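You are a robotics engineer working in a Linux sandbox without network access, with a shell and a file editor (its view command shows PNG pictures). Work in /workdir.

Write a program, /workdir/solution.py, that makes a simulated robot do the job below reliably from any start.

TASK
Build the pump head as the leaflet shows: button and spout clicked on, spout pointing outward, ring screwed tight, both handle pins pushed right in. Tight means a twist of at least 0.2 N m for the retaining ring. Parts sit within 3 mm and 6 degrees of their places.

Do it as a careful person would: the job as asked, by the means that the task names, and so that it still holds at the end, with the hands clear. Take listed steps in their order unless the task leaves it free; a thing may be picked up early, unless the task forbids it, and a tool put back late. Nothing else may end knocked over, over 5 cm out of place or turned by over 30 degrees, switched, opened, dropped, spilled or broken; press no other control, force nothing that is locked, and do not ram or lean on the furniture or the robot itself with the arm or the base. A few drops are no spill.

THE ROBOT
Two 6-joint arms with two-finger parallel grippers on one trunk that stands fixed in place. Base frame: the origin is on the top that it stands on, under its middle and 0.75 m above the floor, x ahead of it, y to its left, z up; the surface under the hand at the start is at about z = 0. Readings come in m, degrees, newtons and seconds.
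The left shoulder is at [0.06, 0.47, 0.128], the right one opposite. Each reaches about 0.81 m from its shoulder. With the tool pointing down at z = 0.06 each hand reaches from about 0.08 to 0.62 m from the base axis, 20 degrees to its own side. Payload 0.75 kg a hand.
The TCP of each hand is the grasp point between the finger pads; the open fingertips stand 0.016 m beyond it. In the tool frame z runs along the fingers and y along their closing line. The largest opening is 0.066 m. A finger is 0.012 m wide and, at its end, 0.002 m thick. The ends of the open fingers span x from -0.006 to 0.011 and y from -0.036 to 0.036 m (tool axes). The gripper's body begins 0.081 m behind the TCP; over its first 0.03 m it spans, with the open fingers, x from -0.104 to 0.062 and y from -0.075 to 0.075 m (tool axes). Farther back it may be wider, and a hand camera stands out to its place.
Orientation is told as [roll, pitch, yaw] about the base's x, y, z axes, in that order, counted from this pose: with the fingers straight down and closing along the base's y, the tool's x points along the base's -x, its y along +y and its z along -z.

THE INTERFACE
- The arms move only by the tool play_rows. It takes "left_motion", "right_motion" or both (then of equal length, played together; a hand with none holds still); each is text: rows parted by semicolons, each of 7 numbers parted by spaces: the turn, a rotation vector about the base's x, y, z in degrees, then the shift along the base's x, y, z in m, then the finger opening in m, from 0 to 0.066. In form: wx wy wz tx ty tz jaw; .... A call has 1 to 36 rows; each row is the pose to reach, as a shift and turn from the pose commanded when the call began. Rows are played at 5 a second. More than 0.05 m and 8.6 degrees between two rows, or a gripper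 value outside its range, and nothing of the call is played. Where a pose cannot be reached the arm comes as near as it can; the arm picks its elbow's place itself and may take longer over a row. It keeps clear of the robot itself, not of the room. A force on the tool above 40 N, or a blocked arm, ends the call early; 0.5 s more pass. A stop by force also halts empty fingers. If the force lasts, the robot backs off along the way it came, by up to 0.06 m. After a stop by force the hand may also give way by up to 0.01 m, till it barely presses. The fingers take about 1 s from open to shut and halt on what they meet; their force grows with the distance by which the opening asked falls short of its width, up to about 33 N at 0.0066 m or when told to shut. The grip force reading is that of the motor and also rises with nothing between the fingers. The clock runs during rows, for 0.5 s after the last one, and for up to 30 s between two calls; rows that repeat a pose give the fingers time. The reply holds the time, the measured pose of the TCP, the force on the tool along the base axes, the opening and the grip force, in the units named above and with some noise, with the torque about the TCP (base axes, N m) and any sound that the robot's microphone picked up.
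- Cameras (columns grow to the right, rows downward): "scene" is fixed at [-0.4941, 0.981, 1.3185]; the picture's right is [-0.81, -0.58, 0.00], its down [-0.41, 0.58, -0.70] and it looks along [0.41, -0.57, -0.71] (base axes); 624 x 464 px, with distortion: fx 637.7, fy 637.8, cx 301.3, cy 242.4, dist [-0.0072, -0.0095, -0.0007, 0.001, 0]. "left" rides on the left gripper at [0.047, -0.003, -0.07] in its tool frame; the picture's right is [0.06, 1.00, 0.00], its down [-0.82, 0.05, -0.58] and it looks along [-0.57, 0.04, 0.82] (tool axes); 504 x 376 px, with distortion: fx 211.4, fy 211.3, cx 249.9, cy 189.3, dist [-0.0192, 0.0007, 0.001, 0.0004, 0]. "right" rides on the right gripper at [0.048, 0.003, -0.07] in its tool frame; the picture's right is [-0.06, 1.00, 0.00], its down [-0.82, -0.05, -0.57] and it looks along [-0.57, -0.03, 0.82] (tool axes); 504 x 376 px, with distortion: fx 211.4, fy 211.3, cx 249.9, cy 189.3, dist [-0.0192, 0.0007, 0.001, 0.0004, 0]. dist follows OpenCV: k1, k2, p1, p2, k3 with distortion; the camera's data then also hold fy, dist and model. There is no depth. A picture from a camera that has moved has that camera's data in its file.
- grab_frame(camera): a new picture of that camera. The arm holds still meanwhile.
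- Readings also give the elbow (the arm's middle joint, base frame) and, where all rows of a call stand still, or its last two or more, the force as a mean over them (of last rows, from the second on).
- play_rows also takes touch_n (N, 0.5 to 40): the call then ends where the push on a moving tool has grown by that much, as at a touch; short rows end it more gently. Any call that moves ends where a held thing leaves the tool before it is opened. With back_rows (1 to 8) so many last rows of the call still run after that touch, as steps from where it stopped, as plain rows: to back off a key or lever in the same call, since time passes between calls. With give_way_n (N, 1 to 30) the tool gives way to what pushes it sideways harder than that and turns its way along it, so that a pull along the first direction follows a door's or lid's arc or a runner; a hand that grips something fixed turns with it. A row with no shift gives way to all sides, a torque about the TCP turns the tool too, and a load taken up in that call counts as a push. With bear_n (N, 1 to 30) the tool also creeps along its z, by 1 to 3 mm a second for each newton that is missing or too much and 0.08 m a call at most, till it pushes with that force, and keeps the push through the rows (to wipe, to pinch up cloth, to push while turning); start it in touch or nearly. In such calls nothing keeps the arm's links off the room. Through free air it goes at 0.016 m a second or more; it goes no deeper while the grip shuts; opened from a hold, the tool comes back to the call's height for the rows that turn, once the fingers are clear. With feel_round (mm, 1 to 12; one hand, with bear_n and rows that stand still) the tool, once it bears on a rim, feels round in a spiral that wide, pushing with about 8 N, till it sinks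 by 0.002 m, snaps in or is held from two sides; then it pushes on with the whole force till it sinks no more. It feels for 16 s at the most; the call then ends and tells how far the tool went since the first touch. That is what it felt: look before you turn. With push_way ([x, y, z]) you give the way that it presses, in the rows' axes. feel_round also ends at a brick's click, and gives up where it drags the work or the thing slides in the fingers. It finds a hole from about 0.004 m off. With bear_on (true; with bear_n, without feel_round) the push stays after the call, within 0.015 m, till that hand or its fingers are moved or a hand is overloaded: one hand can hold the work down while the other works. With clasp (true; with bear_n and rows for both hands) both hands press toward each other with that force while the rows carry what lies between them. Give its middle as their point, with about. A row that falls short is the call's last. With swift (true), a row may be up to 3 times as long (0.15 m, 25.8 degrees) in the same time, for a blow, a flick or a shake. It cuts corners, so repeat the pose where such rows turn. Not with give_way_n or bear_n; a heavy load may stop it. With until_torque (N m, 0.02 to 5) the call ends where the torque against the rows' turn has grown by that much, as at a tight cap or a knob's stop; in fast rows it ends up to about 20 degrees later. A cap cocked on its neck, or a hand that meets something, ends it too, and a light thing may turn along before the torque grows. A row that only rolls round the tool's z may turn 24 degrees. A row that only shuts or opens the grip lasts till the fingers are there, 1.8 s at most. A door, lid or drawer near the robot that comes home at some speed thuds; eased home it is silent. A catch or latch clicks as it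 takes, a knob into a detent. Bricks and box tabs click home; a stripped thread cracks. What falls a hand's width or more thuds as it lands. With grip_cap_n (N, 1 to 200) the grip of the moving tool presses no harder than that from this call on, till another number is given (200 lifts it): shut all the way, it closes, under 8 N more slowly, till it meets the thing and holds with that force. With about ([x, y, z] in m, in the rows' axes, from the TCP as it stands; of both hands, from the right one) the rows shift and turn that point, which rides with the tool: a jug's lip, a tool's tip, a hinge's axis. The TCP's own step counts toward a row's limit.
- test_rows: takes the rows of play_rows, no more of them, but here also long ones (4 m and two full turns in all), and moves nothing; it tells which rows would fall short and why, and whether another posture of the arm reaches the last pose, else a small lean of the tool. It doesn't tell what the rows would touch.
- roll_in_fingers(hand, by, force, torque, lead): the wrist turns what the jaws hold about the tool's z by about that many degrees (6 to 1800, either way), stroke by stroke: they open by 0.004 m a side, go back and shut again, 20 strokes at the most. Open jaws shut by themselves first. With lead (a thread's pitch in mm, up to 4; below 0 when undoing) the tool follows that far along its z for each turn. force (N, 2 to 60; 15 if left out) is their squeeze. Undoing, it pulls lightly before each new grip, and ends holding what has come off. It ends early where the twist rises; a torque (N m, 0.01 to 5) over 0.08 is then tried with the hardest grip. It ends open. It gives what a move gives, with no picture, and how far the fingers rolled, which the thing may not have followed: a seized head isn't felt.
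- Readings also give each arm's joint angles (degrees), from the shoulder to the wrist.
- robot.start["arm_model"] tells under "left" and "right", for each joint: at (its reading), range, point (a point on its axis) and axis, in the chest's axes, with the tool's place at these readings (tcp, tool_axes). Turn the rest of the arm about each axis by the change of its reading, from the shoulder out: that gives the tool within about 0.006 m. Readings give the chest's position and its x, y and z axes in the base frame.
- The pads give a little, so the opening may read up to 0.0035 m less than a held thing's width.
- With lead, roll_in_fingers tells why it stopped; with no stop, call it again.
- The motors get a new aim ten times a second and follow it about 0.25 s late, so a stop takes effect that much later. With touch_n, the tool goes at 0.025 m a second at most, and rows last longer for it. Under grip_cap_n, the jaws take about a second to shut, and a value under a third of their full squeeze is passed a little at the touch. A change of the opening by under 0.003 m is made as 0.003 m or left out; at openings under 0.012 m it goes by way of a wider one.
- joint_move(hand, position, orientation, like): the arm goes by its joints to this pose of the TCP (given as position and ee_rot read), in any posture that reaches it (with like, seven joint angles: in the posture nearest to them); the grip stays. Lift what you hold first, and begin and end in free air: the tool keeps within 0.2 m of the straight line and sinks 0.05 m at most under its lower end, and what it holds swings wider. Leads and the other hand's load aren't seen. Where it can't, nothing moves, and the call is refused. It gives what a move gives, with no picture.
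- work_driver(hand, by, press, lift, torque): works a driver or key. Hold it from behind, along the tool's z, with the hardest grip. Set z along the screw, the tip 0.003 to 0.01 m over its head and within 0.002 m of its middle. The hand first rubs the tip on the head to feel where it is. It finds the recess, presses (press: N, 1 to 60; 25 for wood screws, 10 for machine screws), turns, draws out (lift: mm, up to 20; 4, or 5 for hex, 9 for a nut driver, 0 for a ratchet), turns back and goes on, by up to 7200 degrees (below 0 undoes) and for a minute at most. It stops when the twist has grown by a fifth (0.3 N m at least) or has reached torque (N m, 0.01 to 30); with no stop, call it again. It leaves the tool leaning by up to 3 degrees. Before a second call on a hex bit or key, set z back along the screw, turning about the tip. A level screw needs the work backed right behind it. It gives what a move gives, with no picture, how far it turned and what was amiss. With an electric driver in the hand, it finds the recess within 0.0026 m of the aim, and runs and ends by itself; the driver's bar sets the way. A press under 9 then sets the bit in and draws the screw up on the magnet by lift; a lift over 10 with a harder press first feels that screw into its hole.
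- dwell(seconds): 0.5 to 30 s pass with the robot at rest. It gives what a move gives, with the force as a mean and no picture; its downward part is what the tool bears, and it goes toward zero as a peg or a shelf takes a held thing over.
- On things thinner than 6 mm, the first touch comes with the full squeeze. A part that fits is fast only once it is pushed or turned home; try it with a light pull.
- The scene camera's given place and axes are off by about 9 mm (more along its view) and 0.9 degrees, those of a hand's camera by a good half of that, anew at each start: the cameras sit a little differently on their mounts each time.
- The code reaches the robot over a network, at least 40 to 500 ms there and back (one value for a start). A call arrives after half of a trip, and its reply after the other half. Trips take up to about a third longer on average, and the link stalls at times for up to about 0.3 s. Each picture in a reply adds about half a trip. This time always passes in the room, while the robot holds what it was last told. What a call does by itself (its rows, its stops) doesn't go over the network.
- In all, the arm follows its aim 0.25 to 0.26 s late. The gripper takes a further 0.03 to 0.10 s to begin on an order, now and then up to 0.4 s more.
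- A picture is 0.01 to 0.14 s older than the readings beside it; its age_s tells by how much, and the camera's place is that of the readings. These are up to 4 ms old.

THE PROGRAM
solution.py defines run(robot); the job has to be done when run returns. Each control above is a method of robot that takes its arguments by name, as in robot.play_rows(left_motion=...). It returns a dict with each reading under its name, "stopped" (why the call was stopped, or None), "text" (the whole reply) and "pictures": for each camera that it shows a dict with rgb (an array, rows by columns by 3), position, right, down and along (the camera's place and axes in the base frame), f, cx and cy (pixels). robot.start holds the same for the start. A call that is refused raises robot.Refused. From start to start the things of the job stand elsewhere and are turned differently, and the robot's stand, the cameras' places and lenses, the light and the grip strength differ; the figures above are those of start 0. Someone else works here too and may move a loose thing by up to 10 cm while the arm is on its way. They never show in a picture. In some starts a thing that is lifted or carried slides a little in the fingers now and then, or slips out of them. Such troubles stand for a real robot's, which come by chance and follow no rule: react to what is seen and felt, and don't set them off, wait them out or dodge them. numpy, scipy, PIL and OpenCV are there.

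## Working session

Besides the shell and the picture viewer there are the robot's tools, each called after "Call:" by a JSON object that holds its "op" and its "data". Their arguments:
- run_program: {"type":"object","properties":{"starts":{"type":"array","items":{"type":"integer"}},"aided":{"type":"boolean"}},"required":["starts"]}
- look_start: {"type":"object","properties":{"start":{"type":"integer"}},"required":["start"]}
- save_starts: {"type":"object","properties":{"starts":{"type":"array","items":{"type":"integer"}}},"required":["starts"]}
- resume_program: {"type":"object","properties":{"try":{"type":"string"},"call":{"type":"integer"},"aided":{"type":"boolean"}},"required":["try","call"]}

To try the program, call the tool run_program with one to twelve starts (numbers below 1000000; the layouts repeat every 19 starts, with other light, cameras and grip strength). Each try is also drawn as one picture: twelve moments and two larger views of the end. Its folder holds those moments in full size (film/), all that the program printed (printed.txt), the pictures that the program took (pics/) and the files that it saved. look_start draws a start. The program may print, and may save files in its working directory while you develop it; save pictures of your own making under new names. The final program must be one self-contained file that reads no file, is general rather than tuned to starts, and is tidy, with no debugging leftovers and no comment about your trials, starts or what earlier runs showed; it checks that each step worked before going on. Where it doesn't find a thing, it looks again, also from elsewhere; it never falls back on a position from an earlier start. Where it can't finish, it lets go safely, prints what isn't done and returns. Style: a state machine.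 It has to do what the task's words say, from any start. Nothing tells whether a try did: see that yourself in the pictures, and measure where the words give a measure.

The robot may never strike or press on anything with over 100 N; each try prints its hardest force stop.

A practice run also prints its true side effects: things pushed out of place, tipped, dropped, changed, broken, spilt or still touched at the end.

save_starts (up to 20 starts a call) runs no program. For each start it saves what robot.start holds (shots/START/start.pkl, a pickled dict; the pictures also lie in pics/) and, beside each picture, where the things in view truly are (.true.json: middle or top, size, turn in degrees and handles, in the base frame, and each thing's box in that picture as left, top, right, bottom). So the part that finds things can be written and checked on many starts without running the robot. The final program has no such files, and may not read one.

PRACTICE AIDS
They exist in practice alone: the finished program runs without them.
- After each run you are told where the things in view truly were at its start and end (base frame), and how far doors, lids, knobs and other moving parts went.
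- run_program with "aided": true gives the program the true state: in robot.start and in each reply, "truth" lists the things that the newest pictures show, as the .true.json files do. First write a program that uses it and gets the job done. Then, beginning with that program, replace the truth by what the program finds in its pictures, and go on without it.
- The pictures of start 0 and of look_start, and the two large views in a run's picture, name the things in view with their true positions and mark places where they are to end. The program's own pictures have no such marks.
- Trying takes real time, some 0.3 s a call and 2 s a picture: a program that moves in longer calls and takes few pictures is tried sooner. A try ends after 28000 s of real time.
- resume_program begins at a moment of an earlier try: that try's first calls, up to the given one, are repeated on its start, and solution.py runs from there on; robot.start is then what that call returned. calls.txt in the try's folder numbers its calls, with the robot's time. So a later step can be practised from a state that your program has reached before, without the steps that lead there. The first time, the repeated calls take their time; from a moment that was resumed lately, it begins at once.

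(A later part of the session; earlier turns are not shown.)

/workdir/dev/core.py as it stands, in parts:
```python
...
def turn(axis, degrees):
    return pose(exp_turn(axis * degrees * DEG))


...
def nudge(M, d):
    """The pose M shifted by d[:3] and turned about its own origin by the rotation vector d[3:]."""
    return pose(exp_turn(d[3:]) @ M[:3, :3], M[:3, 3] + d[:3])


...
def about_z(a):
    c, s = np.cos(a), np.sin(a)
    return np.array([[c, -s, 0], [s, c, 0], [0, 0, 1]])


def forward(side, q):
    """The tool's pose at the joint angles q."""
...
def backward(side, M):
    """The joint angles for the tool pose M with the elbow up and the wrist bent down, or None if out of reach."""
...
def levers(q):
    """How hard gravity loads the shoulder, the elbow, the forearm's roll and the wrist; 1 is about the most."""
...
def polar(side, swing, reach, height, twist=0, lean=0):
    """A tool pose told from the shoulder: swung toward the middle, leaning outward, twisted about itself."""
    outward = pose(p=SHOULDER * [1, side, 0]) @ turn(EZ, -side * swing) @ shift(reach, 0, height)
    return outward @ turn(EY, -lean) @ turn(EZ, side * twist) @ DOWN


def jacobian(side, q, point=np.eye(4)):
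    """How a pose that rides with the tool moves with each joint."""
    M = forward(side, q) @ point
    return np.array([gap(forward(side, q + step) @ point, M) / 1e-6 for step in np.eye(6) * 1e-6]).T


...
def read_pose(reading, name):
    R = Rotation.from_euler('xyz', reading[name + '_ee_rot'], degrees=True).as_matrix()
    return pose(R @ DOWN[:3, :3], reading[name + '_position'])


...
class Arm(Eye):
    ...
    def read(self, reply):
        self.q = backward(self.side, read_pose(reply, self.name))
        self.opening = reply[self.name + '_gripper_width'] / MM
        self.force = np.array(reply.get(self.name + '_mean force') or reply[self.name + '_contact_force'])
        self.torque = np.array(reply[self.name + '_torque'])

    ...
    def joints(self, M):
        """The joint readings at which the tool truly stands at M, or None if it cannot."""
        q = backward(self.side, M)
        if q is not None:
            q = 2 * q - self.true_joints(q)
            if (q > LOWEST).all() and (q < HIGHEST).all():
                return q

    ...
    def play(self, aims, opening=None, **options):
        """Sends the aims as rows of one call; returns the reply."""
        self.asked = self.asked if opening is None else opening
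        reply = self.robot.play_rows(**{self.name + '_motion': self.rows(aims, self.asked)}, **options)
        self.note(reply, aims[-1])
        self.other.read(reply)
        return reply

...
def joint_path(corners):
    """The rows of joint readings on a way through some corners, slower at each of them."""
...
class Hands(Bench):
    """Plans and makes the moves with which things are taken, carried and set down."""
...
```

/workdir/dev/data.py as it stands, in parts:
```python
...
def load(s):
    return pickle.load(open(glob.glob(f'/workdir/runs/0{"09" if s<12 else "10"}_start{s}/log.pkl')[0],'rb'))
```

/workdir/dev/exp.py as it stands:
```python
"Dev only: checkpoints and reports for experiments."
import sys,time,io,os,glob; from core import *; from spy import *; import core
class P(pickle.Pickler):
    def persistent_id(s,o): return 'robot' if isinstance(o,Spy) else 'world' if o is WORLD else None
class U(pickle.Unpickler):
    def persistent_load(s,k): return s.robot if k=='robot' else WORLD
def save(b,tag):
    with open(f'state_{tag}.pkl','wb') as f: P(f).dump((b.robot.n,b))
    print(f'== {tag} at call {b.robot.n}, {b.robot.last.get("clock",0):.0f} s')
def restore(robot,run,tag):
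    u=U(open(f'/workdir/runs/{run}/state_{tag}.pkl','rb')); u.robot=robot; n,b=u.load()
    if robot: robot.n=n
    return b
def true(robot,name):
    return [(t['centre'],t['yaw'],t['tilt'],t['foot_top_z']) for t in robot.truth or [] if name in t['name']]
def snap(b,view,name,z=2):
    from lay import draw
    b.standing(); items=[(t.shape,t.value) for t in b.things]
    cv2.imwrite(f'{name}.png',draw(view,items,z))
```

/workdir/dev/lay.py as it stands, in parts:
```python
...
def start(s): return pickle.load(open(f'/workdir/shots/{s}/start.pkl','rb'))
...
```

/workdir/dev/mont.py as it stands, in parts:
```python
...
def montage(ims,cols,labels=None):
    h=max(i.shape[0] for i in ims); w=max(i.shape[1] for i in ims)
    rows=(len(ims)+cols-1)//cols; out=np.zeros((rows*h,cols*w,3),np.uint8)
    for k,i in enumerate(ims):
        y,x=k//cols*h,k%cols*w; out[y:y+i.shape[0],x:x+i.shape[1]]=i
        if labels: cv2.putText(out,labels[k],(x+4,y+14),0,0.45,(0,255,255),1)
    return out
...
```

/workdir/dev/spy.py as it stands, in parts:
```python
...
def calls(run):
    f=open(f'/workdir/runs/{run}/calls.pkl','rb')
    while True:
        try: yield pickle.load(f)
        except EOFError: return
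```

```bash
cd /workdir/dev && cat > mm.py <<'E'
"montage: mm.py out cols [crop x0,y0,x1,y1|-] scale files..."
import sys; from mont import *
out,cols,crop,z=sys.argv[1],int(sys.argv[2]),sys.argv[3],float(sys.argv[4]); ims=[]
for f in sys.argv[5:]:
    im=cv2.imread(f)
    if crop!='-':
        x0,y0,x1,y1=[float(x) for x in crop.split(',')]; H,W=im.shape[:2]; im=im[int(y0*H):int(y1*H),int(x0*W):int(x1*W)]
    ims.append(cv2.resize(im,None,fx=z,fy=z,interpolation=cv2.INTER_AREA if z<1 else cv2.INTER_CUBIC))
cv2.imwrite(f'/workdir/v/{out}.png',montage(ims,cols,[f.split('runs/')[-1] for f in sys.argv[5:]]))
E
python3 mm.py a 2 0.2,0.1,0.8,0.9 0.8 ../runs/018_start8/al3.png ../runs/018_start8/in.png; head -3 ../runs/018_start8/printed.txt; tail -8 ../runs/018_start8/calls.txt
```

```text
40 9 3.35 held [-0.22  0.04 -0.14  0.04 -0.11 -0.  ] hous [ 0.02 -0.15  0.58  0.01 -0.08  0.12] 0.48 rel [ 1.77 -0.2  38.89  0.1  -0.09  0.01] (array([-2.,  0.]), 0, [0.039, 0.073])
22 2 0.96 held [-0.15  0.02 -0.09  0.07  0.19 -0.02] hous [-0.75 -0.61  0.16 -0.09  0.13 -0.14] 0.44 rel [-0.55 -0.06 21.16 -0.05  0.42  0.43] (array([0., 0.]), 0, [0.022, 0.056])
22 9 1.64 held [-0.1   0.02 -0.05  0.1   0.11 -0.03] hous [-0.65  1.06 -0.76 -0.22  0.15 -0.3 ] 0.36 rel [-0.46  0.41 22.29 -0.59  0.69  0.02] (array([1., 0.]), 0, [0.022, 0.056])
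120 263.1 s play_rows
121 264.9 s play_rows
122 266.7 s play_rows
123 268.5 s play_rows
124 268.8 s grab_frame
125 282.4 s play_rows
126 282.7 s grab_frame
127 284.4 s play_rows
```

View /workdir/v/a.png

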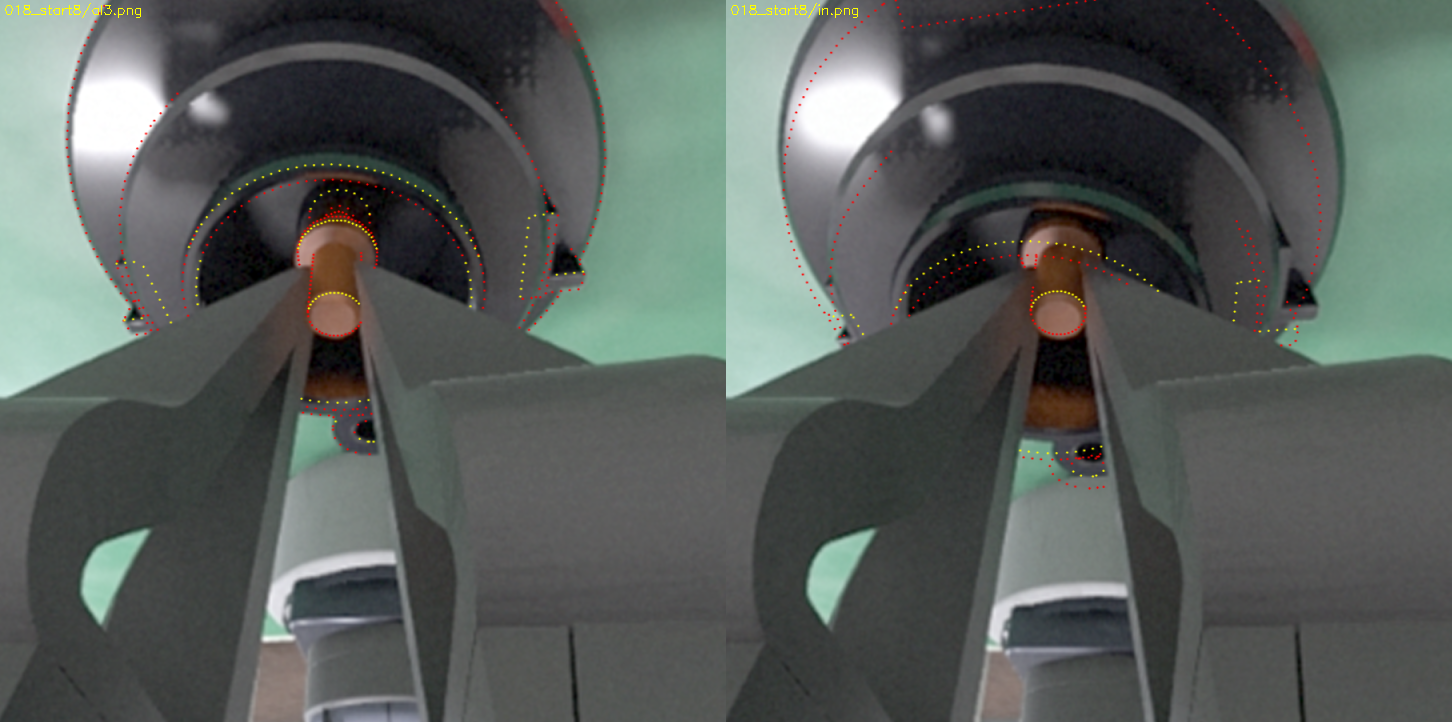

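```bash
cd /workdir/dev && cat > s3.py <<'E'
from exp import *
import sys
run,lo,hi,h,src,tag=sys.argv[1],int(sys.argv[2]),int(sys.argv[3]),sys.argv[4],sys.argv[5],sys.argv[6]
side=SIDES[h]
u=U(open(f'/workdir/runs/{src}/state_{tag}.pkl','rb')); u.robot=None; n0,b=u.load()
arm=[a for a in b.arms if a.name==h][0]
C=forward(side,arm.aim); print('learnt',arm.learnt/DEG); q0=arm.q
for n,name,k,r in calls(run):
    if name!='play_rows' or n<=n0 or h+'_motion' not in k: continue
    rows=np.array([[float(x) for x in row.split()] for row in k[h+'_motion'].split(';')])
    aims=[backward(side,nudge(C,np.r_[x[3:6],x[:3]*DEG])) for x in rows]
    C=nudge(C,np.r_[rows[-1,3:6],rows[-1,:3]*DEG])
    q=backward(side,read_pose(r,h))
    if lo<=n<=hi: print(n,'want',(aims[-2]-aims[0])/DEG,'got',(q-q0)/DEG,'push-q',(aims[-2]-q)/DEG,'rest-q',(aims[-1]-q)/DEG)
    q0=q
E
python3 s3.py 018_start8 94 124 right 017_start8 valve
```

```text
learnt [[ 0.08  0.    0.07 -0.25  0.01  0.07]
 [ 0.18  0.    0.04 -0.06  0.07  0.23]]
94 want [-0.41  1.77  2.29  1.18 -3.64 -1.21] got [-0.27  1.88  2.94  0.67 -4.38 -0.9 ] push-q [-0.23 -0.25 -0.47  0.57  0.51 -0.44] rest-q [-0.01 -1.59 -0.95  0.35  0.79 -0.16]
95 want [-0.13 -0.   -0.84  0.49  0.95 -0.56] got [-0.05  0.03 -0.6   0.22  0.47 -0.69] push-q [-0.18 -1.51 -1.01  0.33  0.8  -0.01] rest-q [ 0.05 -1.51 -0.52  0.12  0.52  0.28]
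96 want [-0.08 -0.   -0.28  0.27  0.53  0.08] got [-0.02 -0.04  0.03  0.02 -0.04  0.28] push-q [-0.18 -1.44 -1.14  0.38  0.99  0.24] rest-q [ 0.05 -1.44 -0.63  0.13  0.66 -0.03]
97 want [-0.07  0.   -0.24  0.26  0.49 -0.1 ] got [ 0.   -0.01 -0.01 -0.    0.02  0.  ] push-q [-0.2  -1.48 -1.14  0.45  0.99 -0.21] rest-q [ 0.04 -1.48 -0.59  0.17  0.61  0.03]
98 want [-0.07  0.   -0.22  0.26  0.46 -0.09] got [ 0.    0.01 -0.05 -0.    0.04  0.01] push-q [-0.22 -1.49 -1.14  0.52  1.04 -0.23] rest-q [ 0.03 -1.49 -0.56  0.2   0.61  0.02]
99 want [-0.25 -0.   -0.    0.65  0.22 -0.07] got [-0.11 -0.06  0.15  0.33 -0.09 -0.1 ] push-q [-0.31 -1.43 -0.56  0.64  1.03 -0.12] rest-q [-0.05 -1.43 -0.56  0.3   0.55  0.15]
100 want [ 0.04 -0.   -0.24 -0.06  0.42  0.1 ] got [ 0.23  0.01 -0.05 -0.47  0.15  0.34] push-q [ 0.16 -1.5  -1.2   0.04  1.06  0.15] rest-q [-0.11 -1.5  -0.6   0.43  0.54 -0.12]
101 want [-0.19 -0.   -0.21  0.41  0.28 -0.26] got [-0.22 -0.01 -0.    0.28 -0.17 -0.27] push-q [-0.17 -1.48 -1.27  0.54  1.32 -0.13] rest-q [ 0.08 -1.48 -0.64  0.2   0.77  0.1 ]
102 want [ 0.03 -0.   -0.2   0.13  0.44  0.03] got [ 0.27  0.   -0.07  0.01  0.34  0.27] push-q [ 0.07 -1.49 -1.24  0.56  1.07  0.08] rest-q [-0.18 -1.49 -0.59  0.2   0.47 -0.15]
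104 want [-0.18  0.99  1.68  0.11 -2.73 -0.59] got [-0.17  1.07  2.19  0.01 -3.14 -0.54] push-q [-0.2  -0.22 -0.31  0.35  0.17 -0.19] rest-q [ 0.02 -1.57 -0.98  0.12  0.79  0.01]
105 want [-0.01  0.   -0.64  0.01  0.57 -0.24] got [ 0.05 -0.04 -0.42 -0.11  0.39 -0.23] push-q [-0.1  -1.45 -1.36  0.43  1.17 -0.15] rest-q [-0.03 -1.45 -0.69  0.22  0.56  0.06]
107 want [-0.26 -0.   -0.    0.68  0.1   0.31] got [-0.13 -0.05  0.1   0.31  0.02  0.57] push-q [-0.33 -1.44 -0.6   0.83  1.12  0.  ] rest-q [-0.11 -1.44 -0.6   0.46  0.48 -0.2 ]
108 want [ 0.   -0.   -0.    0.09 -0.07 -0.1 ] got [ 0.04 -0.03  0.23  0.08 -0.7  -0.01] push-q [-0.03 -1.45 -0.72  0.57  0.39 -0.24] rest-q [-0.03 -1.45 -0.72  0.15  1.04 -0.06]
109 want [-0.05 -0.   -0.32  0.02  0.77 -0.11] got [-0.05  0.01 -0.24  0.21  0.52 -0.07] push-q [-0.23 -1.5  -1.27  0.37  1.31 -0.21] rest-q [ 0.01 -1.5  -0.58 -0.04  0.71 -0.03]
110 want [ 0.    0.   -0.   -0.19  0.14  0.01] got [ 0.14 -0.02  0.04 -0.61  0.18  0.3 ] push-q [-0.13 -1.46 -0.55  0.16  1.08 -0.23] rest-q [-0.13 -1.46 -0.55  0.55  0.45 -0.28]
111 want [ 0.    0.   -0.    0.14 -0.11 -0.23] got [ 0.07 -0.01  0.21  0.05 -0.61  0.02] push-q [-0.06 -1.48 -0.71  0.6   0.36 -0.43] rest-q [-0.06 -1.48 -0.71  0.26  0.98 -0.24]
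112 want [-0.21  0.   -0.28  0.38  0.64 -0.31] got [-0.06 -0.01 -0.37  0.2   0.68 -0.14] push-q [-0.38 -1.48 -1.12  0.72  1.06 -0.41] rest-q [-0.15 -1.48 -0.41  0.37  0.49 -0.19]
113 want [ 0.    0.   -0.   -0.15  0.05 -0.17] got [ 0.04 -0.09  0.14 -0.5   0.13 -0.03] push-q [-0.05 -1.4  -0.63  0.18  1.02 -0.42] rest-q [-0.05 -1.4  -0.63  0.56  0.45 -0.17]
114 want [-0.    0.   -0.    0.27 -0.25  0.02] got [-0.01  0.03  0.13  0.38 -0.6   0.06] push-q [ 0.   -1.52 -0.63  0.47  0.32  0.17] rest-q [ 0.   -1.52 -0.63  0.14  0.87 -0.09]
116 want [ 0.    0.   -0.    0.16 -0.09  1.57] got [ 0.01 -0.01  0.18  0.24 -0.52  1.49] push-q [-0.02 -1.48 -0.68  0.48  0.47  0.27] rest-q [-0.02 -1.48 -0.68  0.16  0.99  0.02]
117 want [-0.27  0.   -0.    0.48  0.23  0.05] got [-0.29 -0.   -0.01  0.49  0.52  0.17] push-q [-0.24 -1.48 -0.48  0.52  0.78  0.09] rest-q [ 0.01 -1.48 -0.48  0.21  0.32 -0.17]
118 want [-0.    0.    0.    0.03 -0.27 -0.04] got [ 0.1  -0.02 -0.02 -0.04 -0.2   0.11] push-q [-0.1  -1.47 -0.47  0.6   0.08 -0.47] rest-q [-0.1  -1.47 -0.47  0.29  0.51 -0.22]
119 want [ 0.   -0.    0.   -0.13 -0.06 -0.09] got [ 0.09 -0.03  0.06 -0.41 -0.09 -0.2 ] push-q [-0.09 -1.45 -0.56  0.2   0.17 -0.25] rest-q [-0.09 -1.45 -0.56  0.52  0.6   0.02]
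120 want [ 0.    0.   -0.    0.11 -0.06  0.19] got [ 0.1   0.02 -0.07 -0.04 -0.16  0.51] push-q [-0.11 -1.51 -0.42  0.7   0.24 -0.14] rest-q [-0.11 -1.51 -0.42  0.42  0.68 -0.4 ]
121 want [-0.16 -0.    0.    0.27  0.21 -0.45] got [-0.17 -0.05  0.12  0.28  0.42 -0.56] push-q [-0.25 -1.44 -0.62  0.58  0.8  -0.22] rest-q [ 0.01 -1.44 -0.62  0.28  0.38 -0.01]
122 want [ 0.    0.   -0.    0.03 -0.36  0.28] got [ 0.07  0.01  0.02 -0.01 -0.33  0.46] push-q [-0.08 -1.49 -0.51  0.62  0.14 -0.08] rest-q [-0.08 -1.49 -0.51  0.32  0.53 -0.28]
123 want [ 0.   -0.    0.   -0.11 -0.07 -0.12] got [ 0.11 -0.02  0.04 -0.29 -0.15 -0.21] push-q [-0.12 -1.47 -0.53  0.16  0.23 -0.21] rest-q [-0.12 -1.47 -0.53  0.46  0.63 -0.04]
```

View /workdir/runs/018_start8/film.png

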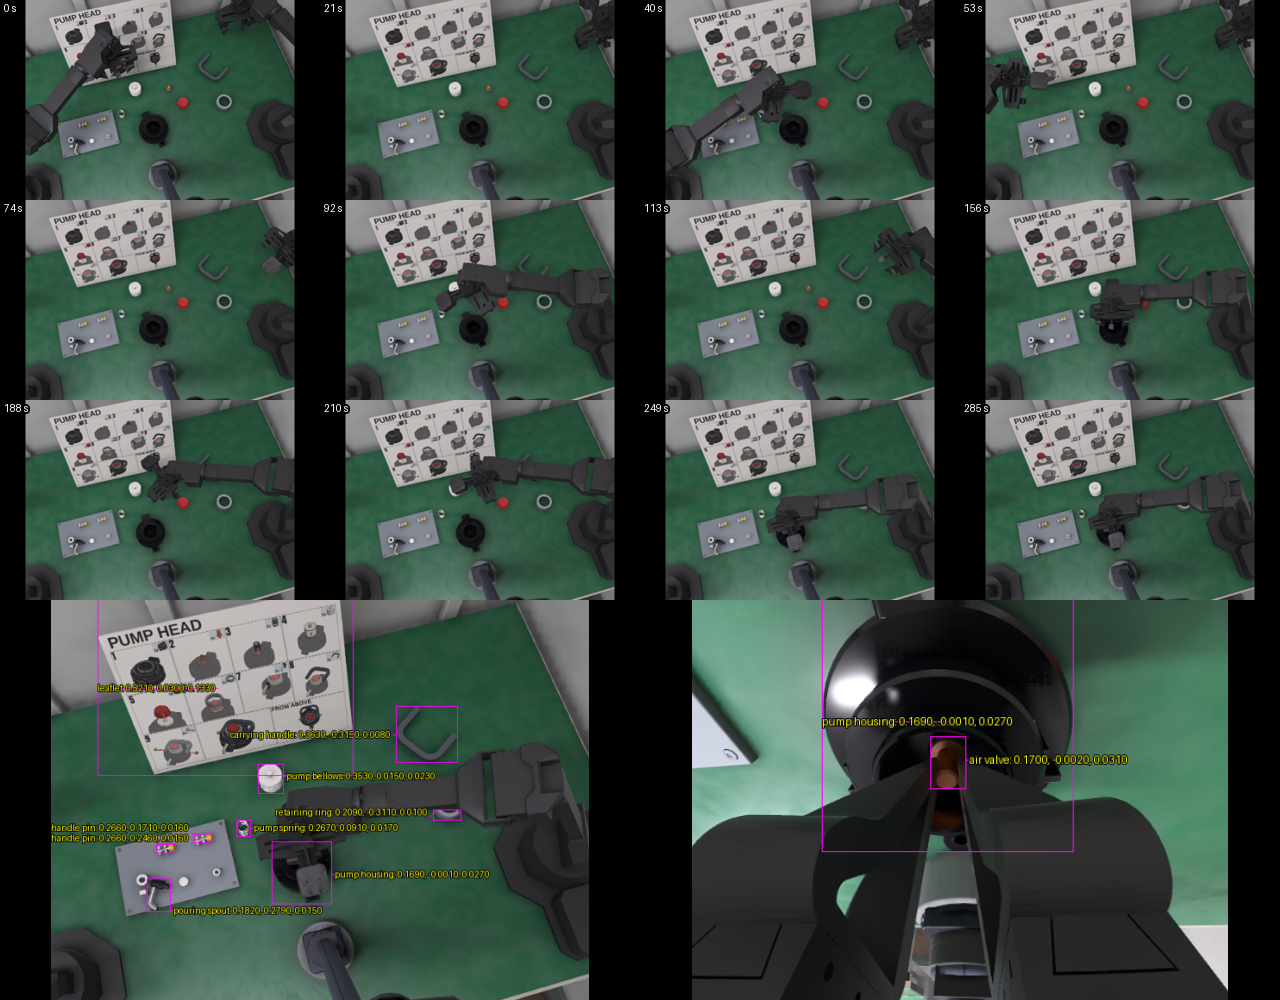

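```bash
cd /workdir/dev && head -40 fric5.py; ls ../runs | awk -F_ '{print $1}' | uniq -c | tr '\n' ' '; python3 - <<'E'
import pickle,numpy as np
np.set_printoptions(precision=4,suppress=True,linewidth=200)
for s in range(8):
    st=pickle.load(open(f'/workdir/shots/{s}/start.pkl','rb'))
    print(s,st['left_position'],st['left_ee_rot'],st['right_position'],st['right_ee_rot'])
print([k for k in st])
E
```

```text
import sys; sys.path.insert(0,'/workdir/dev')
from rob import *
np.set_printoptions(precision=2,suppress=True,linewidth=220)
L=pickle.load(open(f'/workdir/runs/013_start2/log.pkl','rb')); h='left'
for j in (0,4,3):
  print('joint',j+1)
  for e in L:
    if e.get('j')!=j: continue
    M=readT(e['read'],h); q=ik(h,M,readq(e['read'],h)); C=e['cmd'][h]
    print(np.degrees(q-e['Q'][-1]),'cmd',C[:3,3]*1000,to_rpy(C[:3,:3]),'read',M[:3,3]*1000,e['read']['left_ee_rot'],e['read']['left_joint angles'])
      1 002       1 003       1 004       1 005       1 006       2 007       1 008      12 009       7 010       1 011       6 012       1 013       3 014       2 015       1 016       3 017       1 018 0 [0.3324, 0.1229, 0.2232] [0.5, 0.4, -0.1] [0.3637, -0.2064, 0.2236] [-0.5, 0.5, 0.0]
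1 [0.3043, 0.1824, 0.2834] [0.5, 0.4, -0.1] [0.3455, -0.0784, 0.2222] [-0.6, 0.5, 0.1]
2 [0.343, 0.0899, 0.2227] [0.7, 0.5, -0.1] [0.3142, -0.1633, 0.2242] [-0.3, 0.3, 0.2]
3 [0.3631, 0.2084, 0.224] [0.4, 0.4, 0.0] [0.3228, -0.1459, 0.2234] [-0.6, 0.4, 0.0]
4 [0.3298, 0.1297, 0.2728] [0.6, 0.4, 0.0] [0.3163, -0.1602, 0.2239] [-0.4, 0.4, 0.1]
5 [0.3233, 0.1457, 0.224] [0.5, 0.3, 0.0] [0.3119, -0.1686, 0.2882] [-0.4, 0.3, 0.1]
6 [0.3237, 0.1442, 0.223] [0.6, 0.5, -0.1] [0.3255, -0.1398, 0.2236] [-0.5, 0.4, 0.0]
7 [0.3972, 0.4706, 0.2863] [0.1, 0.6, -0.1] [0.3141, -0.3917, 0.2922] [-0.2, 0.4, 0.0]
['stopped', 'text', 'clock', 'left_position', 'left_ee_rot', 'left_contact_force', 'left_torque', 'left_gripper_width', 'left_grip_force', 'left_joint angles', 'left_elbow', 'right_position', 'right_ee_rot', 'right_contact_force', 'right_torque', 'right_gripper_width', 'right_grip_force', 'right_joint angles', 'right_elbow', 'chest position', 'chest axes', 'pictures', 'arm_model']
```

```bash
cd /workdir && cat > solution.py <<'E'
import sys; sys.path.insert(0,'/workdir/dev')
from exp import *
def rpy(M): return list(Rotation.from_matrix(M[:3,:3]@DOWN[:3,:3]).as_euler('xyz',degrees=True))
def run(robot):
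    robot=Spy(robot); b=Hands(robot); rng=np.random.default_rng(int(os.getcwd().split('start')[-1])); L=[]
    for arm in b.arms:
        M=polar(arm.side,*PARK); r=robot.joint_move(hand=arm.name,position=list(M[:3,3]),orientation=rpy(M)); arm.read(r)
        print(arm.name,r['clock'],gap(forward(arm.side,arm.q),M)/UNITS,r['text'][-300:] if arm.side>0 else '')
        arm.aim=backward(arm.side,M)
    for arm in b.arms:
        for k in range(9):
            while True:
                M=polar(arm.side,rng.uniform(55,72),rng.uniform(300,520),rng.uniform(120,150),rng.uniform(-140,140),rng.uniform(-15,30))@turn(EX,rng.uniform(-15,15))
                q=arm.joints(M)
                if q is not None and q[2]>50*DEG and M[0,3]<0.28: break
            arm.play(joint_path([arm.aim,q])[-36:],swift=True)
            way=rng.choice([-1,1],6)
            for i in range(6):
                way=-way if i%2 else rng.choice([-1,1],6)
                aim=q+way*np.array([0.9,2.2,1.3,1,1,1])*DEG; q0=arm.q; a0=arm.aim
                r=arm.play([a0+(aim-a0)*f for f in (0.5,0.8,1,1,1)])
                L.append((arm.side,k,q0,arm.q,aim,arm.force,r['stopped'] or 'out of reach' in r['text']))
        arm.play(joint_path([arm.aim,backward(arm.side,polar(arm.side,*PARK))])[-36:],swift=True)
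    pickle.dump(L,open('L.pkl','wb')); print(sum(bool(l[-1]) for l in L))
E
```

```text
(no output)
```

Call:
{"op": "run_program", "data": {"starts": [1,2,4,8], "aided": true}}

```text
start 1: the program ran to its end; ended at 290 s after 130 calls; force stops 0; side effects: none; picture: runs/019_start1/film.png
truly, at the start (base frame, m): pump housing middle [0.363, 0.033, 0.027], turned 8.0 degrees; air valve middle [0.46, 0.136, 0.017], turned 148.0 degrees; pump spring middle [0.472, 0.187, 0.017], turned -45.0 degrees; pump bellows middle [0.179, -0.298, 0.023], turned -104.0 degrees; carrying handle middle [0.375, -0.138, 0.008], turned 86.0 degrees; handle pin middle [0.366, 0.296, 0.016], turned 93.0 degrees; handle pin middle [0.366, 0.221, 0.016], turned 93.0 degrees; pump button middle [0.155, -0.181, 0.009], turned -115.0 degrees; retaining ring middle [0.258, -0.139, 0.01], turned -103.0 degrees; pouring spout middle [0.291, 0.333, 0.015], turned -24.0 degrees; leaflet middle [0.624, 0.007, 0.133], turned -93.0 degrees
truly, at the end (base frame, m): pump housing middle [0.363, 0.033, 0.027], turned 8.0 degrees; air valve middle [0.46, 0.136, 0.017], turned 148.0 degrees; pump spring middle [0.472, 0.187, 0.017], turned -45.0 degrees; pump bellows middle [0.179, -0.298, 0.023], turned -104.0 degrees; carrying handle middle [0.375, -0.138, 0.008], turned 86.0 degrees; handle pin middle [0.366, 0.296, 0.016], turned 93.0 degrees; handle pin middle [0.366, 0.221, 0.016], turned 93.0 degrees; pump button middle [0.155, -0.181, 0.009], turned -115.0 degrees; retaining ring middle [0.258, -0.139, 0.01], turned -103.0 degrees; pouring spout middle [0.291, 0.333, 0.015], turned -24.0 degrees; bezel ring middle [0.369, 0.64, 0.006], turned -90.0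 degrees
left 1.7 [ 2.31 -0.98 -5.    0.24  1.59 -0.  ] , -0.6]
right_torque: [0.05, 0.0, 0.01]
right_gripper_width: 0.0659
right_grip_force: 0.1
right_joint angles: [53.9, 27.9, 0.0, 51.2, 0.1, 102.0, 53.8]
right_elbow: [0.1741, -0.3141, 0.3651]
chest position: [0.0001, -0.0, 0.1282]
chest axes: [[1.0, 0.0001, 0.0], [-0.0001, 1.0, 0.0], [0.0, 0.0, 1.0]]
right 3.9 [ 2.51  0.88 -4.6  -0.1   1.2  -0.1 ] 
0

start 2: the program ran to its end; ended at 251 s after 130 calls; force stops 0; side effects: none; picture: runs/019_start2/film.png
truly, at the start (base frame, m): pump housing middle [0.272, 0.025, 0.027], turned 107.0 degrees; air valve middle [0.453, -0.009, 0.017], turned 157.0 degrees; pump spring middle [0.405, -0.001, 0.017], turned -123.0 degrees; pump bellows middle [0.451, -0.103, 0.023], turned -85.0 degrees; carrying handle middle [0.326, -0.176, 0.008], turned -87.0 degrees; handle pin middle [0.366, 0.246, 0.016], turned 93.0 degrees; handle pin middle [0.366, 0.171, 0.016], turned 93.0 degrees; pump button middle [0.125, -0.08, 0.009], turned 162.0 degrees; retaining ring middle [0.301, -0.355, 0.01], turned 133.0 degrees; pouring spout middle [0.316, 0.365, 0.007], turned -5.0 degrees; leaflet middle [0.611, 0.04, 0.133], turned -90.0 degrees
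truly, at the end (base frame, m): pump housing middle [0.272, 0.025, 0.027], turned 107.0 degrees; air valve middle [0.453, -0.009, 0.017], turned 157.0 degrees; pump spring middle [0.405, -0.001, 0.017], turned -123.0 degrees; pump bellows middle [0.451, -0.103, 0.023], turned -85.0 degrees; carrying handle middle [0.326, -0.176, 0.008], turned -87.0 degrees; handle pin middle [0.366, 0.246, 0.016], turned 93.0 degrees; handle pin middle [0.366, 0.171, 0.016], turned 93.0 degrees; pump button middle [0.125, -0.08, 0.009], turned 162.0 degrees; retaining ring middle [0.301, -0.355, 0.01], turned 133.0 degrees; pouring spout middle [0.316, 0.365, 0.007], turned -5.0 degrees; bezel ring middle [0.369, 0.59, 0.006], turned -90.0 degrees
left 1.8 [ 2.81 -1.08 -4.7   0.11  1.3   0.1 ] 4, 0.0]
right_torque: [0.02, 0.05, 0.04]
right_gripper_width: 0.066
right_grip_force: 0.1
right_joint angles: [50.3, 7.9, 0.0, 80.8, -0.1, 91.8, 50.1]
right_elbow: [0.1239, -0.3932, 0.4171]
chest position: [0.0001, 0.0001, 0.128]
chest axes: [[1.0, 0.0001, 0.0], [-0.0001, 1.0, 0.0], [0.0, 0.0, 1.0]]
right 3.5 [ 3.91  1.58 -4.4  -0.29  0.98  0.  ] 
0

start 4: the program ran to its end; ended at 299 s after 130 calls; force stops 0; side effects: none; picture: runs/019_start4/film.png
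truly, at the start (base frame, m): pump housing middle [0.251, 0.019, 0.027], turned -162.0 degrees; air valve middle [0.448, 0.151, 0.017], turned 93.0 degrees; pump spring middle [0.443, 0.255, 0.017], turned -100.0 degrees; pump bellows middle [0.189, -0.279, 0.023], turned 105.0 degrees; carrying handle middle [0.376, -0.186, 0.008], turned 180.0 degrees; handle pin middle [0.366, 0.246, 0.016], turned 93.0 degrees; handle pin middle [0.366, 0.171, 0.016], turned 93.0 degrees; pump button middle [0.148, -0.152, 0.009], turned 45.0 degrees; retaining ring middle [0.289, -0.298, 0.01], turned 61.0 degrees; pouring spout middle [0.224, 0.321, 0.007], turned 3.0 degrees; leaflet middle [0.607, -0.027, 0.133], turned -93.0 degrees
truly, at the end (base frame, m): pump housing middle [0.251, 0.019, 0.027], turned -162.0 degrees; air valve middle [0.448, 0.151, 0.017], turned 93.0 degrees; pump spring middle [0.443, 0.255, 0.017], turned -100.0 degrees; pump bellows middle [0.189, -0.279, 0.023], turned 105.0 degrees; carrying handle middle [0.376, -0.186, 0.008], turned 180.0 degrees; handle pin middle [0.366, 0.246, 0.016], turned 93.0 degrees; handle pin middle [0.366, 0.171, 0.016], turned 93.0 degrees; pump button middle [0.148, -0.152, 0.009], turned 45.0 degrees; retaining ring middle [0.289, -0.298, 0.01], turned 61.0 degrees; pouring spout middle [0.224, 0.321, 0.007], turned 3.0 degrees; bezel ring middle [0.369, 0.59, 0.006], turned -90.0 degrees; push button middle [0.274, 0.636, 0.008], turned -90.0 degrees; bezel ring middle [0.369, 0.675, 0.006], turned -90.0 degrees
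left 1.9 [ 2.01 -1.08 -5.2   0.11  1.3   0.1 ] .0, -0.3]
right_torque: [-0.03, 0.02, 0.02]
right_gripper_width: 0.0661
right_grip_force: 0.1
right_joint angles: [50.4, 8.7, 0.0, 79.8, 0.1, 92.1, 50.2]
right_elbow: [0.1261, -0.3899, 0.4159]
chest position: [-0.0, -0.0, 0.1279]
chest axes: [[1.0, 0.0001, 0.0], [-0.0001, 1.0, 0.0], [0.0, 0.0, 1.0]]
right 3.8 [ 3.81  1.28 -4.3  -0.09  1.    0.  ] 
0

start 8: the program ran to its end; ended at 291 s after 130 calls; force stops 0; side effects: none; picture: runs/019_start8/film.png
truly, at the start (base frame, m): pump housing middle [0.174, -0.013, 0.027], turned -75.0 degrees; air valve middle [0.321, -0.116, 0.017], turned -165.0 degrees; pump spring middle [0.267, 0.091, 0.017], turned -73.0 degrees; pump bellows middle [0.353, 0.015, 0.023], turned -76.0 degrees; carrying handle middle [0.363, -0.315, 0.008], turned 34.0 degrees; handle pin middle [0.266, 0.246, 0.016], turned 93.0 degrees; handle pin middle [0.266, 0.171, 0.016], turned 93.0 degrees; pump button middle [0.25, -0.155, 0.009], turned 173.0 degrees; retaining ring middle [0.209, -0.311, 0.01], turned 26.0 degrees; pouring spout middle [0.182, 0.279, 0.015], turned 151.0 degrees; leaflet middle [0.521, 0.03, 0.133], turned -92.0 degrees
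truly, at the end (base frame, m): pump housing middle [0.174, -0.013, 0.027], turned -75.0 degrees; air valve middle [0.321, -0.116, 0.017], turned -165.0 degrees; pump spring middle [0.267, 0.091, 0.017], turned -73.0 degrees; pump bellows middle [0.353, 0.015, 0.023], turned -76.0 degrees; carrying handle middle [0.363, -0.315, 0.008], turned 34.0 degrees; handle pin middle [0.266, 0.246, 0.016], turned 93.0 degrees; handle pin middle [0.266, 0.171, 0.016], turned 93.0 degrees; pump button middle [0.25, -0.155, 0.009], turned 173.0 degrees; retaining ring middle [0.209, -0.311, 0.01], turned 26.0 degrees; pouring spout middle [0.182, 0.279, 0.015], turned 151.0 degrees
left 2.2 [ 2.71 -1.18 -4.6   0.19  1.09  0.1 ] 1.8]
right_torque: [-0.02, 0.05, 0.04]
right_gripper_width: 0.0659
right_grip_force: 0.1
right_joint angles: [17.8, -1.0, 0.0, 91.9, -0.1, 89.7, 17.6]
right_elbow: [0.1121, -0.4529, 0.429]
chest position: [0.0001, 0.0002, 0.1279]
chest axes: [[1.0, 0.0001, 0.0], [-0.0001, 1.0, 0.0], [0.0, 0.0, 1.0]]
right 3.6 [ 4.91  1.68 -5.3  -0.19  1.09 -0.2 ] 
0
```

```bash
cd /workdir/dev && export OMP_NUM_THREADS=1 OPENBLAS_NUM_THREADS=1 && cat > s4.py <<'E'
from exp import *
D=[]
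for s in (1,2,4,8):
    for side,k,q0,q,aim,F,bad in pickle.load(open(f'/workdir/runs/019_start{s}/L.pkl','rb')): D.append((s,side,k,q0,q,aim,F))
for j in range(6):
    print('joint',j+1)
    for grp in [(None,None)]+[(s,sd) for s in (1,2,4,8) for sd in (1,-1)]:
        X=[];Y=[];K=[]
        for s,side,k,q0,q,aim,F in D:
            if grp[0] and (s,side)!=grp: continue
            d=(q-q0)[j]/DEG
            if abs(d)<0.25 or abs(d)>3.5: continue
            w=np.sign(d); l=levers(q)[j]
            X.append([1,l,w,w*abs(l)]); Y.append((aim-q)[j]/DEG); K.append((s,side,k))
        X=np.array(X);Y=np.array(Y); c=np.linalg.lstsq(X.T@X+np.diag([0,.02,0,.02]),X.T@Y,rcond=None)[0]; r=Y-X@c
        within=np.concatenate([r[[kk==k for kk in K]]-r[[kk==k for kk in K]].mean() for k in set(K)])
        print('  ',grp,len(Y),c,'rms %.3f within %.3f'%(r.std(),within.std()),'load',X[:,1].min().round(2),X[:,1].max().round(2))
E
python3 s4.py
```

```text
joint 1
   (None, None) 358 [0.02 0.   0.13 0.  ] rms 0.111 within 0.097 load 0.0 0.0
   (1, 1) 44 [0.03 0.   0.11 0.  ] rms 0.114 within 0.098 load 0.0 0.0
   (1, -1) 48 [-0.02  0.    0.15  0.  ] rms 0.110 within 0.094 load 0.0 0.0
   (2, 1) 41 [0.01 0.   0.14 0.  ] rms 0.098 within 0.083 load 0.0 0.0
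   (2, -1) 48 [0.03 0.   0.11 0.  ] rms 0.104 within 0.095 load 0.0 0.0
   (4, 1) 49 [0.   0.   0.14 0.  ] rms 0.096 within 0.079 load 0.0 0.0
   (4, -1) 43 [0.06 0.   0.16 0.  ] rms 0.099 within 0.087 load 0.0 0.0
   (8, 1) 43 [0.   0.   0.12 0.  ] rms 0.106 within 0.103 load 0.0 0.0
   (8, -1) 42 [0.05 0.   0.07 0.  ] rms 0.117 within 0.109 load 0.0 0.0
joint 2
   (None, None) 351 [-0.16 -1.7   0.47  0.94] rms 0.135 within 0.115 load 0.25 0.8
   (1, 1) 44 [-0.18 -1.73  0.59  0.74] rms 0.138 within 0.112 load 0.29 0.79
   (1, -1) 44 [-0.11 -1.8   0.49  0.9 ] rms 0.101 within 0.095 load 0.35 0.78
   (2, 1) 43 [-0.3  -1.5   0.56  0.8 ] rms 0.127 within 0.116 load 0.32 0.63
   (2, -1) 47 [-0.08 -1.78  0.57  0.82] rms 0.126 within 0.109 load 0.34 0.77
   (4, 1) 40 [-0.34 -1.47  0.56  0.83] rms 0.145 within 0.124 load 0.49 0.75
   (4, -1) 43 [-0.12 -1.69  0.39  0.92] rms 0.120 within 0.108 load 0.25 0.8
   (8, 1) 46 [-0.18 -1.69  0.56  0.85] rms 0.104 within 0.100 load 0.37 0.76
   (8, -1) 44 [-0.31 -1.31  0.43  0.99] rms 0.105 within 0.097 load 0.29 0.75
joint 3
   (None, None) 363 [ 0.01 -0.47  0.51 -0.17] rms 0.185 within 0.162 load 0.65 0.86
   (1, 1) 44 [ 0.52 -1.06  0.23  0.06] rms 0.212 within 0.173 load 0.72 0.86
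   (1, -1) 46 [-0.16 -0.23  0.08  0.46] rms 0.178 within 0.159 load 0.65 0.84
   (2, 1) 42 [-0.32 -0.07  0.32  0.08] rms 0.144 within 0.127 load 0.67 0.86
   (2, -1) 44 [-0.54  0.24  0.6  -0.24] rms 0.172 within 0.157 load 0.68 0.82
   (4, 1) 48 [ 0.43 -1.    0.61 -0.32] rms 0.222 within 0.200 load 0.69 0.83
   (4, -1) 47 [-0.39  0.04 -0.08  0.53] rms 0.137 within 0.126 load 0.71 0.84
   (8, 1) 46 [-0.31 -0.05  0.91 -0.64] rms 0.169 within 0.143 load 0.72 0.81
   (8, -1) 46 [ 0.19 -0.74  0.57 -0.29] rms 0.164 within 0.146 load 0.72 0.85
joint 4
   (None, None) 383 [ 0.01 -0.31  0.13  0.02] rms 0.160 within 0.142 load -0.28 0.27
   (1, 1) 50 [ 0.   -0.12  0.1   0.26] rms 0.156 within 0.144 load -0.15 0.19
   (1, -1) 49 [-0.01 -0.26  0.08  0.28] rms 0.183 within 0.156 load -0.17 0.2
   (2, 1) 49 [-0.02 -0.7   0.18 -1.34] rms 0.155 within 0.140 load -0.19 0.1
   (2, -1) 46 [ 0.02 -0.26  0.15 -0.03] rms 0.137 within 0.122 load -0.14 0.09
   (4, 1) 47 [-0.01 -0.13  0.15 -0.36] rms 0.130 within 0.105 load -0.14 0.12
   (4, -1) 47 [-0.01 -0.22  0.11  0.64] rms 0.140 within 0.134 load -0.11 0.2
   (8, 1) 47 [ 0.06 -0.16  0.16 -0.04] rms 0.169 within 0.161 load -0.28 0.13
   (8, -1) 48 [ 0.06 -0.5   0.1   0.27] rms 0.140 within 0.129 load -0.12 0.27
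joint 5
   (None, None) 374 [-0.02 -0.16  0.21 -0.09] rms 0.181 within 0.159 load -0.47 0.65
   (1, 1) 49 [-0.06  0.02  0.13  0.15] rms 0.180 within 0.161 load -0.4 0.48
   (1, -1) 42 [-0.04 -0.2   0.11  0.21] rms 0.154 within 0.139 load -0.45 0.65
   (2, 1) 45 [ 0.05 -0.24  0.2  -0.28] rms 0.172 within 0.168 load -0.47 0.46
   (2, -1) 47 [-0.06 -0.12  0.2   0.15] rms 0.158 within 0.136 load -0.3 0.36
   (4, 1) 47 [0.02 0.02 0.15 0.09] rms 0.207 within 0.181 load -0.4 0.28
   (4, -1) 48 [-0.06 -0.13  0.24 -0.04] rms 0.143 within 0.134 load -0.13 0.48
   (8, 1) 47 [ 0.   -0.05  0.24 -0.22] rms 0.167 within 0.149 load -0.18 0.28
   (8, -1) 49 [ 0.   -0.38  0.31 -0.22] rms 0.162 within 0.136 load -0.08 0.41
joint 6
   (None, None) 379 [0.04 0.   0.14 0.  ] rms 0.211 within 0.191 load 0.0 0.0
   (1, 1) 49 [0.1  0.   0.16 0.  ] rms 0.233 within 0.208 load 0.0 0.0
   (1, -1) 49 [0.01 0.   0.11 0.  ] rms 0.235 within 0.211 load 0.0 0.0
   (2, 1) 48 [0.04 0.   0.14 0.  ] rms 0.225 within 0.203 load 0.0 0.0
   (2, -1) 47 [0.  0.  0.1 0. ] rms 0.191 within 0.178 load 0.0 0.0
   (4, 1) 45 [0.01 0.   0.11 0.  ] rms 0.164 within 0.153 load 0.0 0.0
   (4, -1) 45 [0.06 0.   0.17 0.  ] rms 0.178 within 0.154 load 0.0 0.0
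   (8, 1) 48 [ 0.01 -0.    0.17  0.  ] rms 0.219 within 0.210 load 0.0 0.0
   (8, -1) 48 [0.06 0.   0.13 0.  ] rms 0.191 within 0.183 load 0.0 0.0
```

```bash
cd /workdir/dev && export OMP_NUM_THREADS=1 OPENBLAS_NUM_THREADS=1 && cat > s5.py <<'E'
from exp import *
D=[]
for s in (1,2,4,8):
    for side,k,q0,q,aim,F,bad in pickle.load(open(f'/workdir/runs/019_start{s}/L.pkl','rb')): D.append((s,side,k,q0,q,aim,F))
def lead(q,w):
    l=levers(q); return (w*(np.array([.13,.47,.38,.13,.2,.14])+abs(l)*[0,.94,0,0,0,0])-np.array([0,.16,0,0,0,0])-l*[0,1.7,.47,.31,.16,0])*DEG
R=[];C=[]
for s,side,k,q0,q,aim,F in D:
    d=(q-q0)/DEG
    if abs(d).min()<0.2: continue
    r=aim-q-lead(q,np.sign(d)); R.append(r/DEG); c=jacobian(side,q)@r/UNITS
    A=about_z(-side*q[0]); C.append(np.r_[A.T@c[:3],A.T@c[3:]])
R=np.array(R);C=np.array(C); print(len(R),R.std(0),C.mean(0),C.std(0)); print(np.corrcoef(R.T)); print(np.corrcoef(C.T))
print(np.percentile(abs(C),[50,80,95,100],axis=0))
print(np.corrcoef(C[:-1,0],C[1:,0])[0,1],np.corrcoef(C[:-1,5],C[1:,5])[0,1])
E
python3 s5.py
```

```text
281 [0.11 0.13 0.19 0.16 0.18 0.21] [-0.01  0.05 -0.05  0.01 -0.01  0.01] [0.64 0.61 0.68 0.12 0.14 0.14]
[[ 1.   -0.02  0.01 -0.6   0.05  0.6 ]
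 [-0.02  1.   -0.71  0.04  0.38  0.08]
 [ 0.01 -0.71  1.   -0.09 -0.7  -0.05]
 [-0.6   0.04 -0.09  1.    0.05 -0.61]
 [ 0.05  0.38 -0.7   0.05  1.    0.08]
 [ 0.6   0.08 -0.05 -0.61  0.08  1.  ]]
[[ 1.    0.12  0.23 -0.02 -0.36  0.01]
 [ 0.12  1.   -0.1   0.08  0.04  0.13]
 [ 0.23 -0.1   1.   -0.01 -0.41 -0.05]
 [-0.02  0.08 -0.01  1.    0.   -0.22]
 [-0.36  0.04 -0.41  0.    1.    0.02]
 [ 0.01  0.13 -0.05 -0.22  0.02  1.  ]]
[[0.46 0.39 0.47 0.09 0.1  0.1 ]
 [0.82 0.8  0.85 0.15 0.17 0.19]
 [1.3  1.21 1.23 0.22 0.27 0.26]
 [1.91 2.01 3.36 0.37 0.49 0.46]]
0.09281322085214032 0.004058216310250007
```

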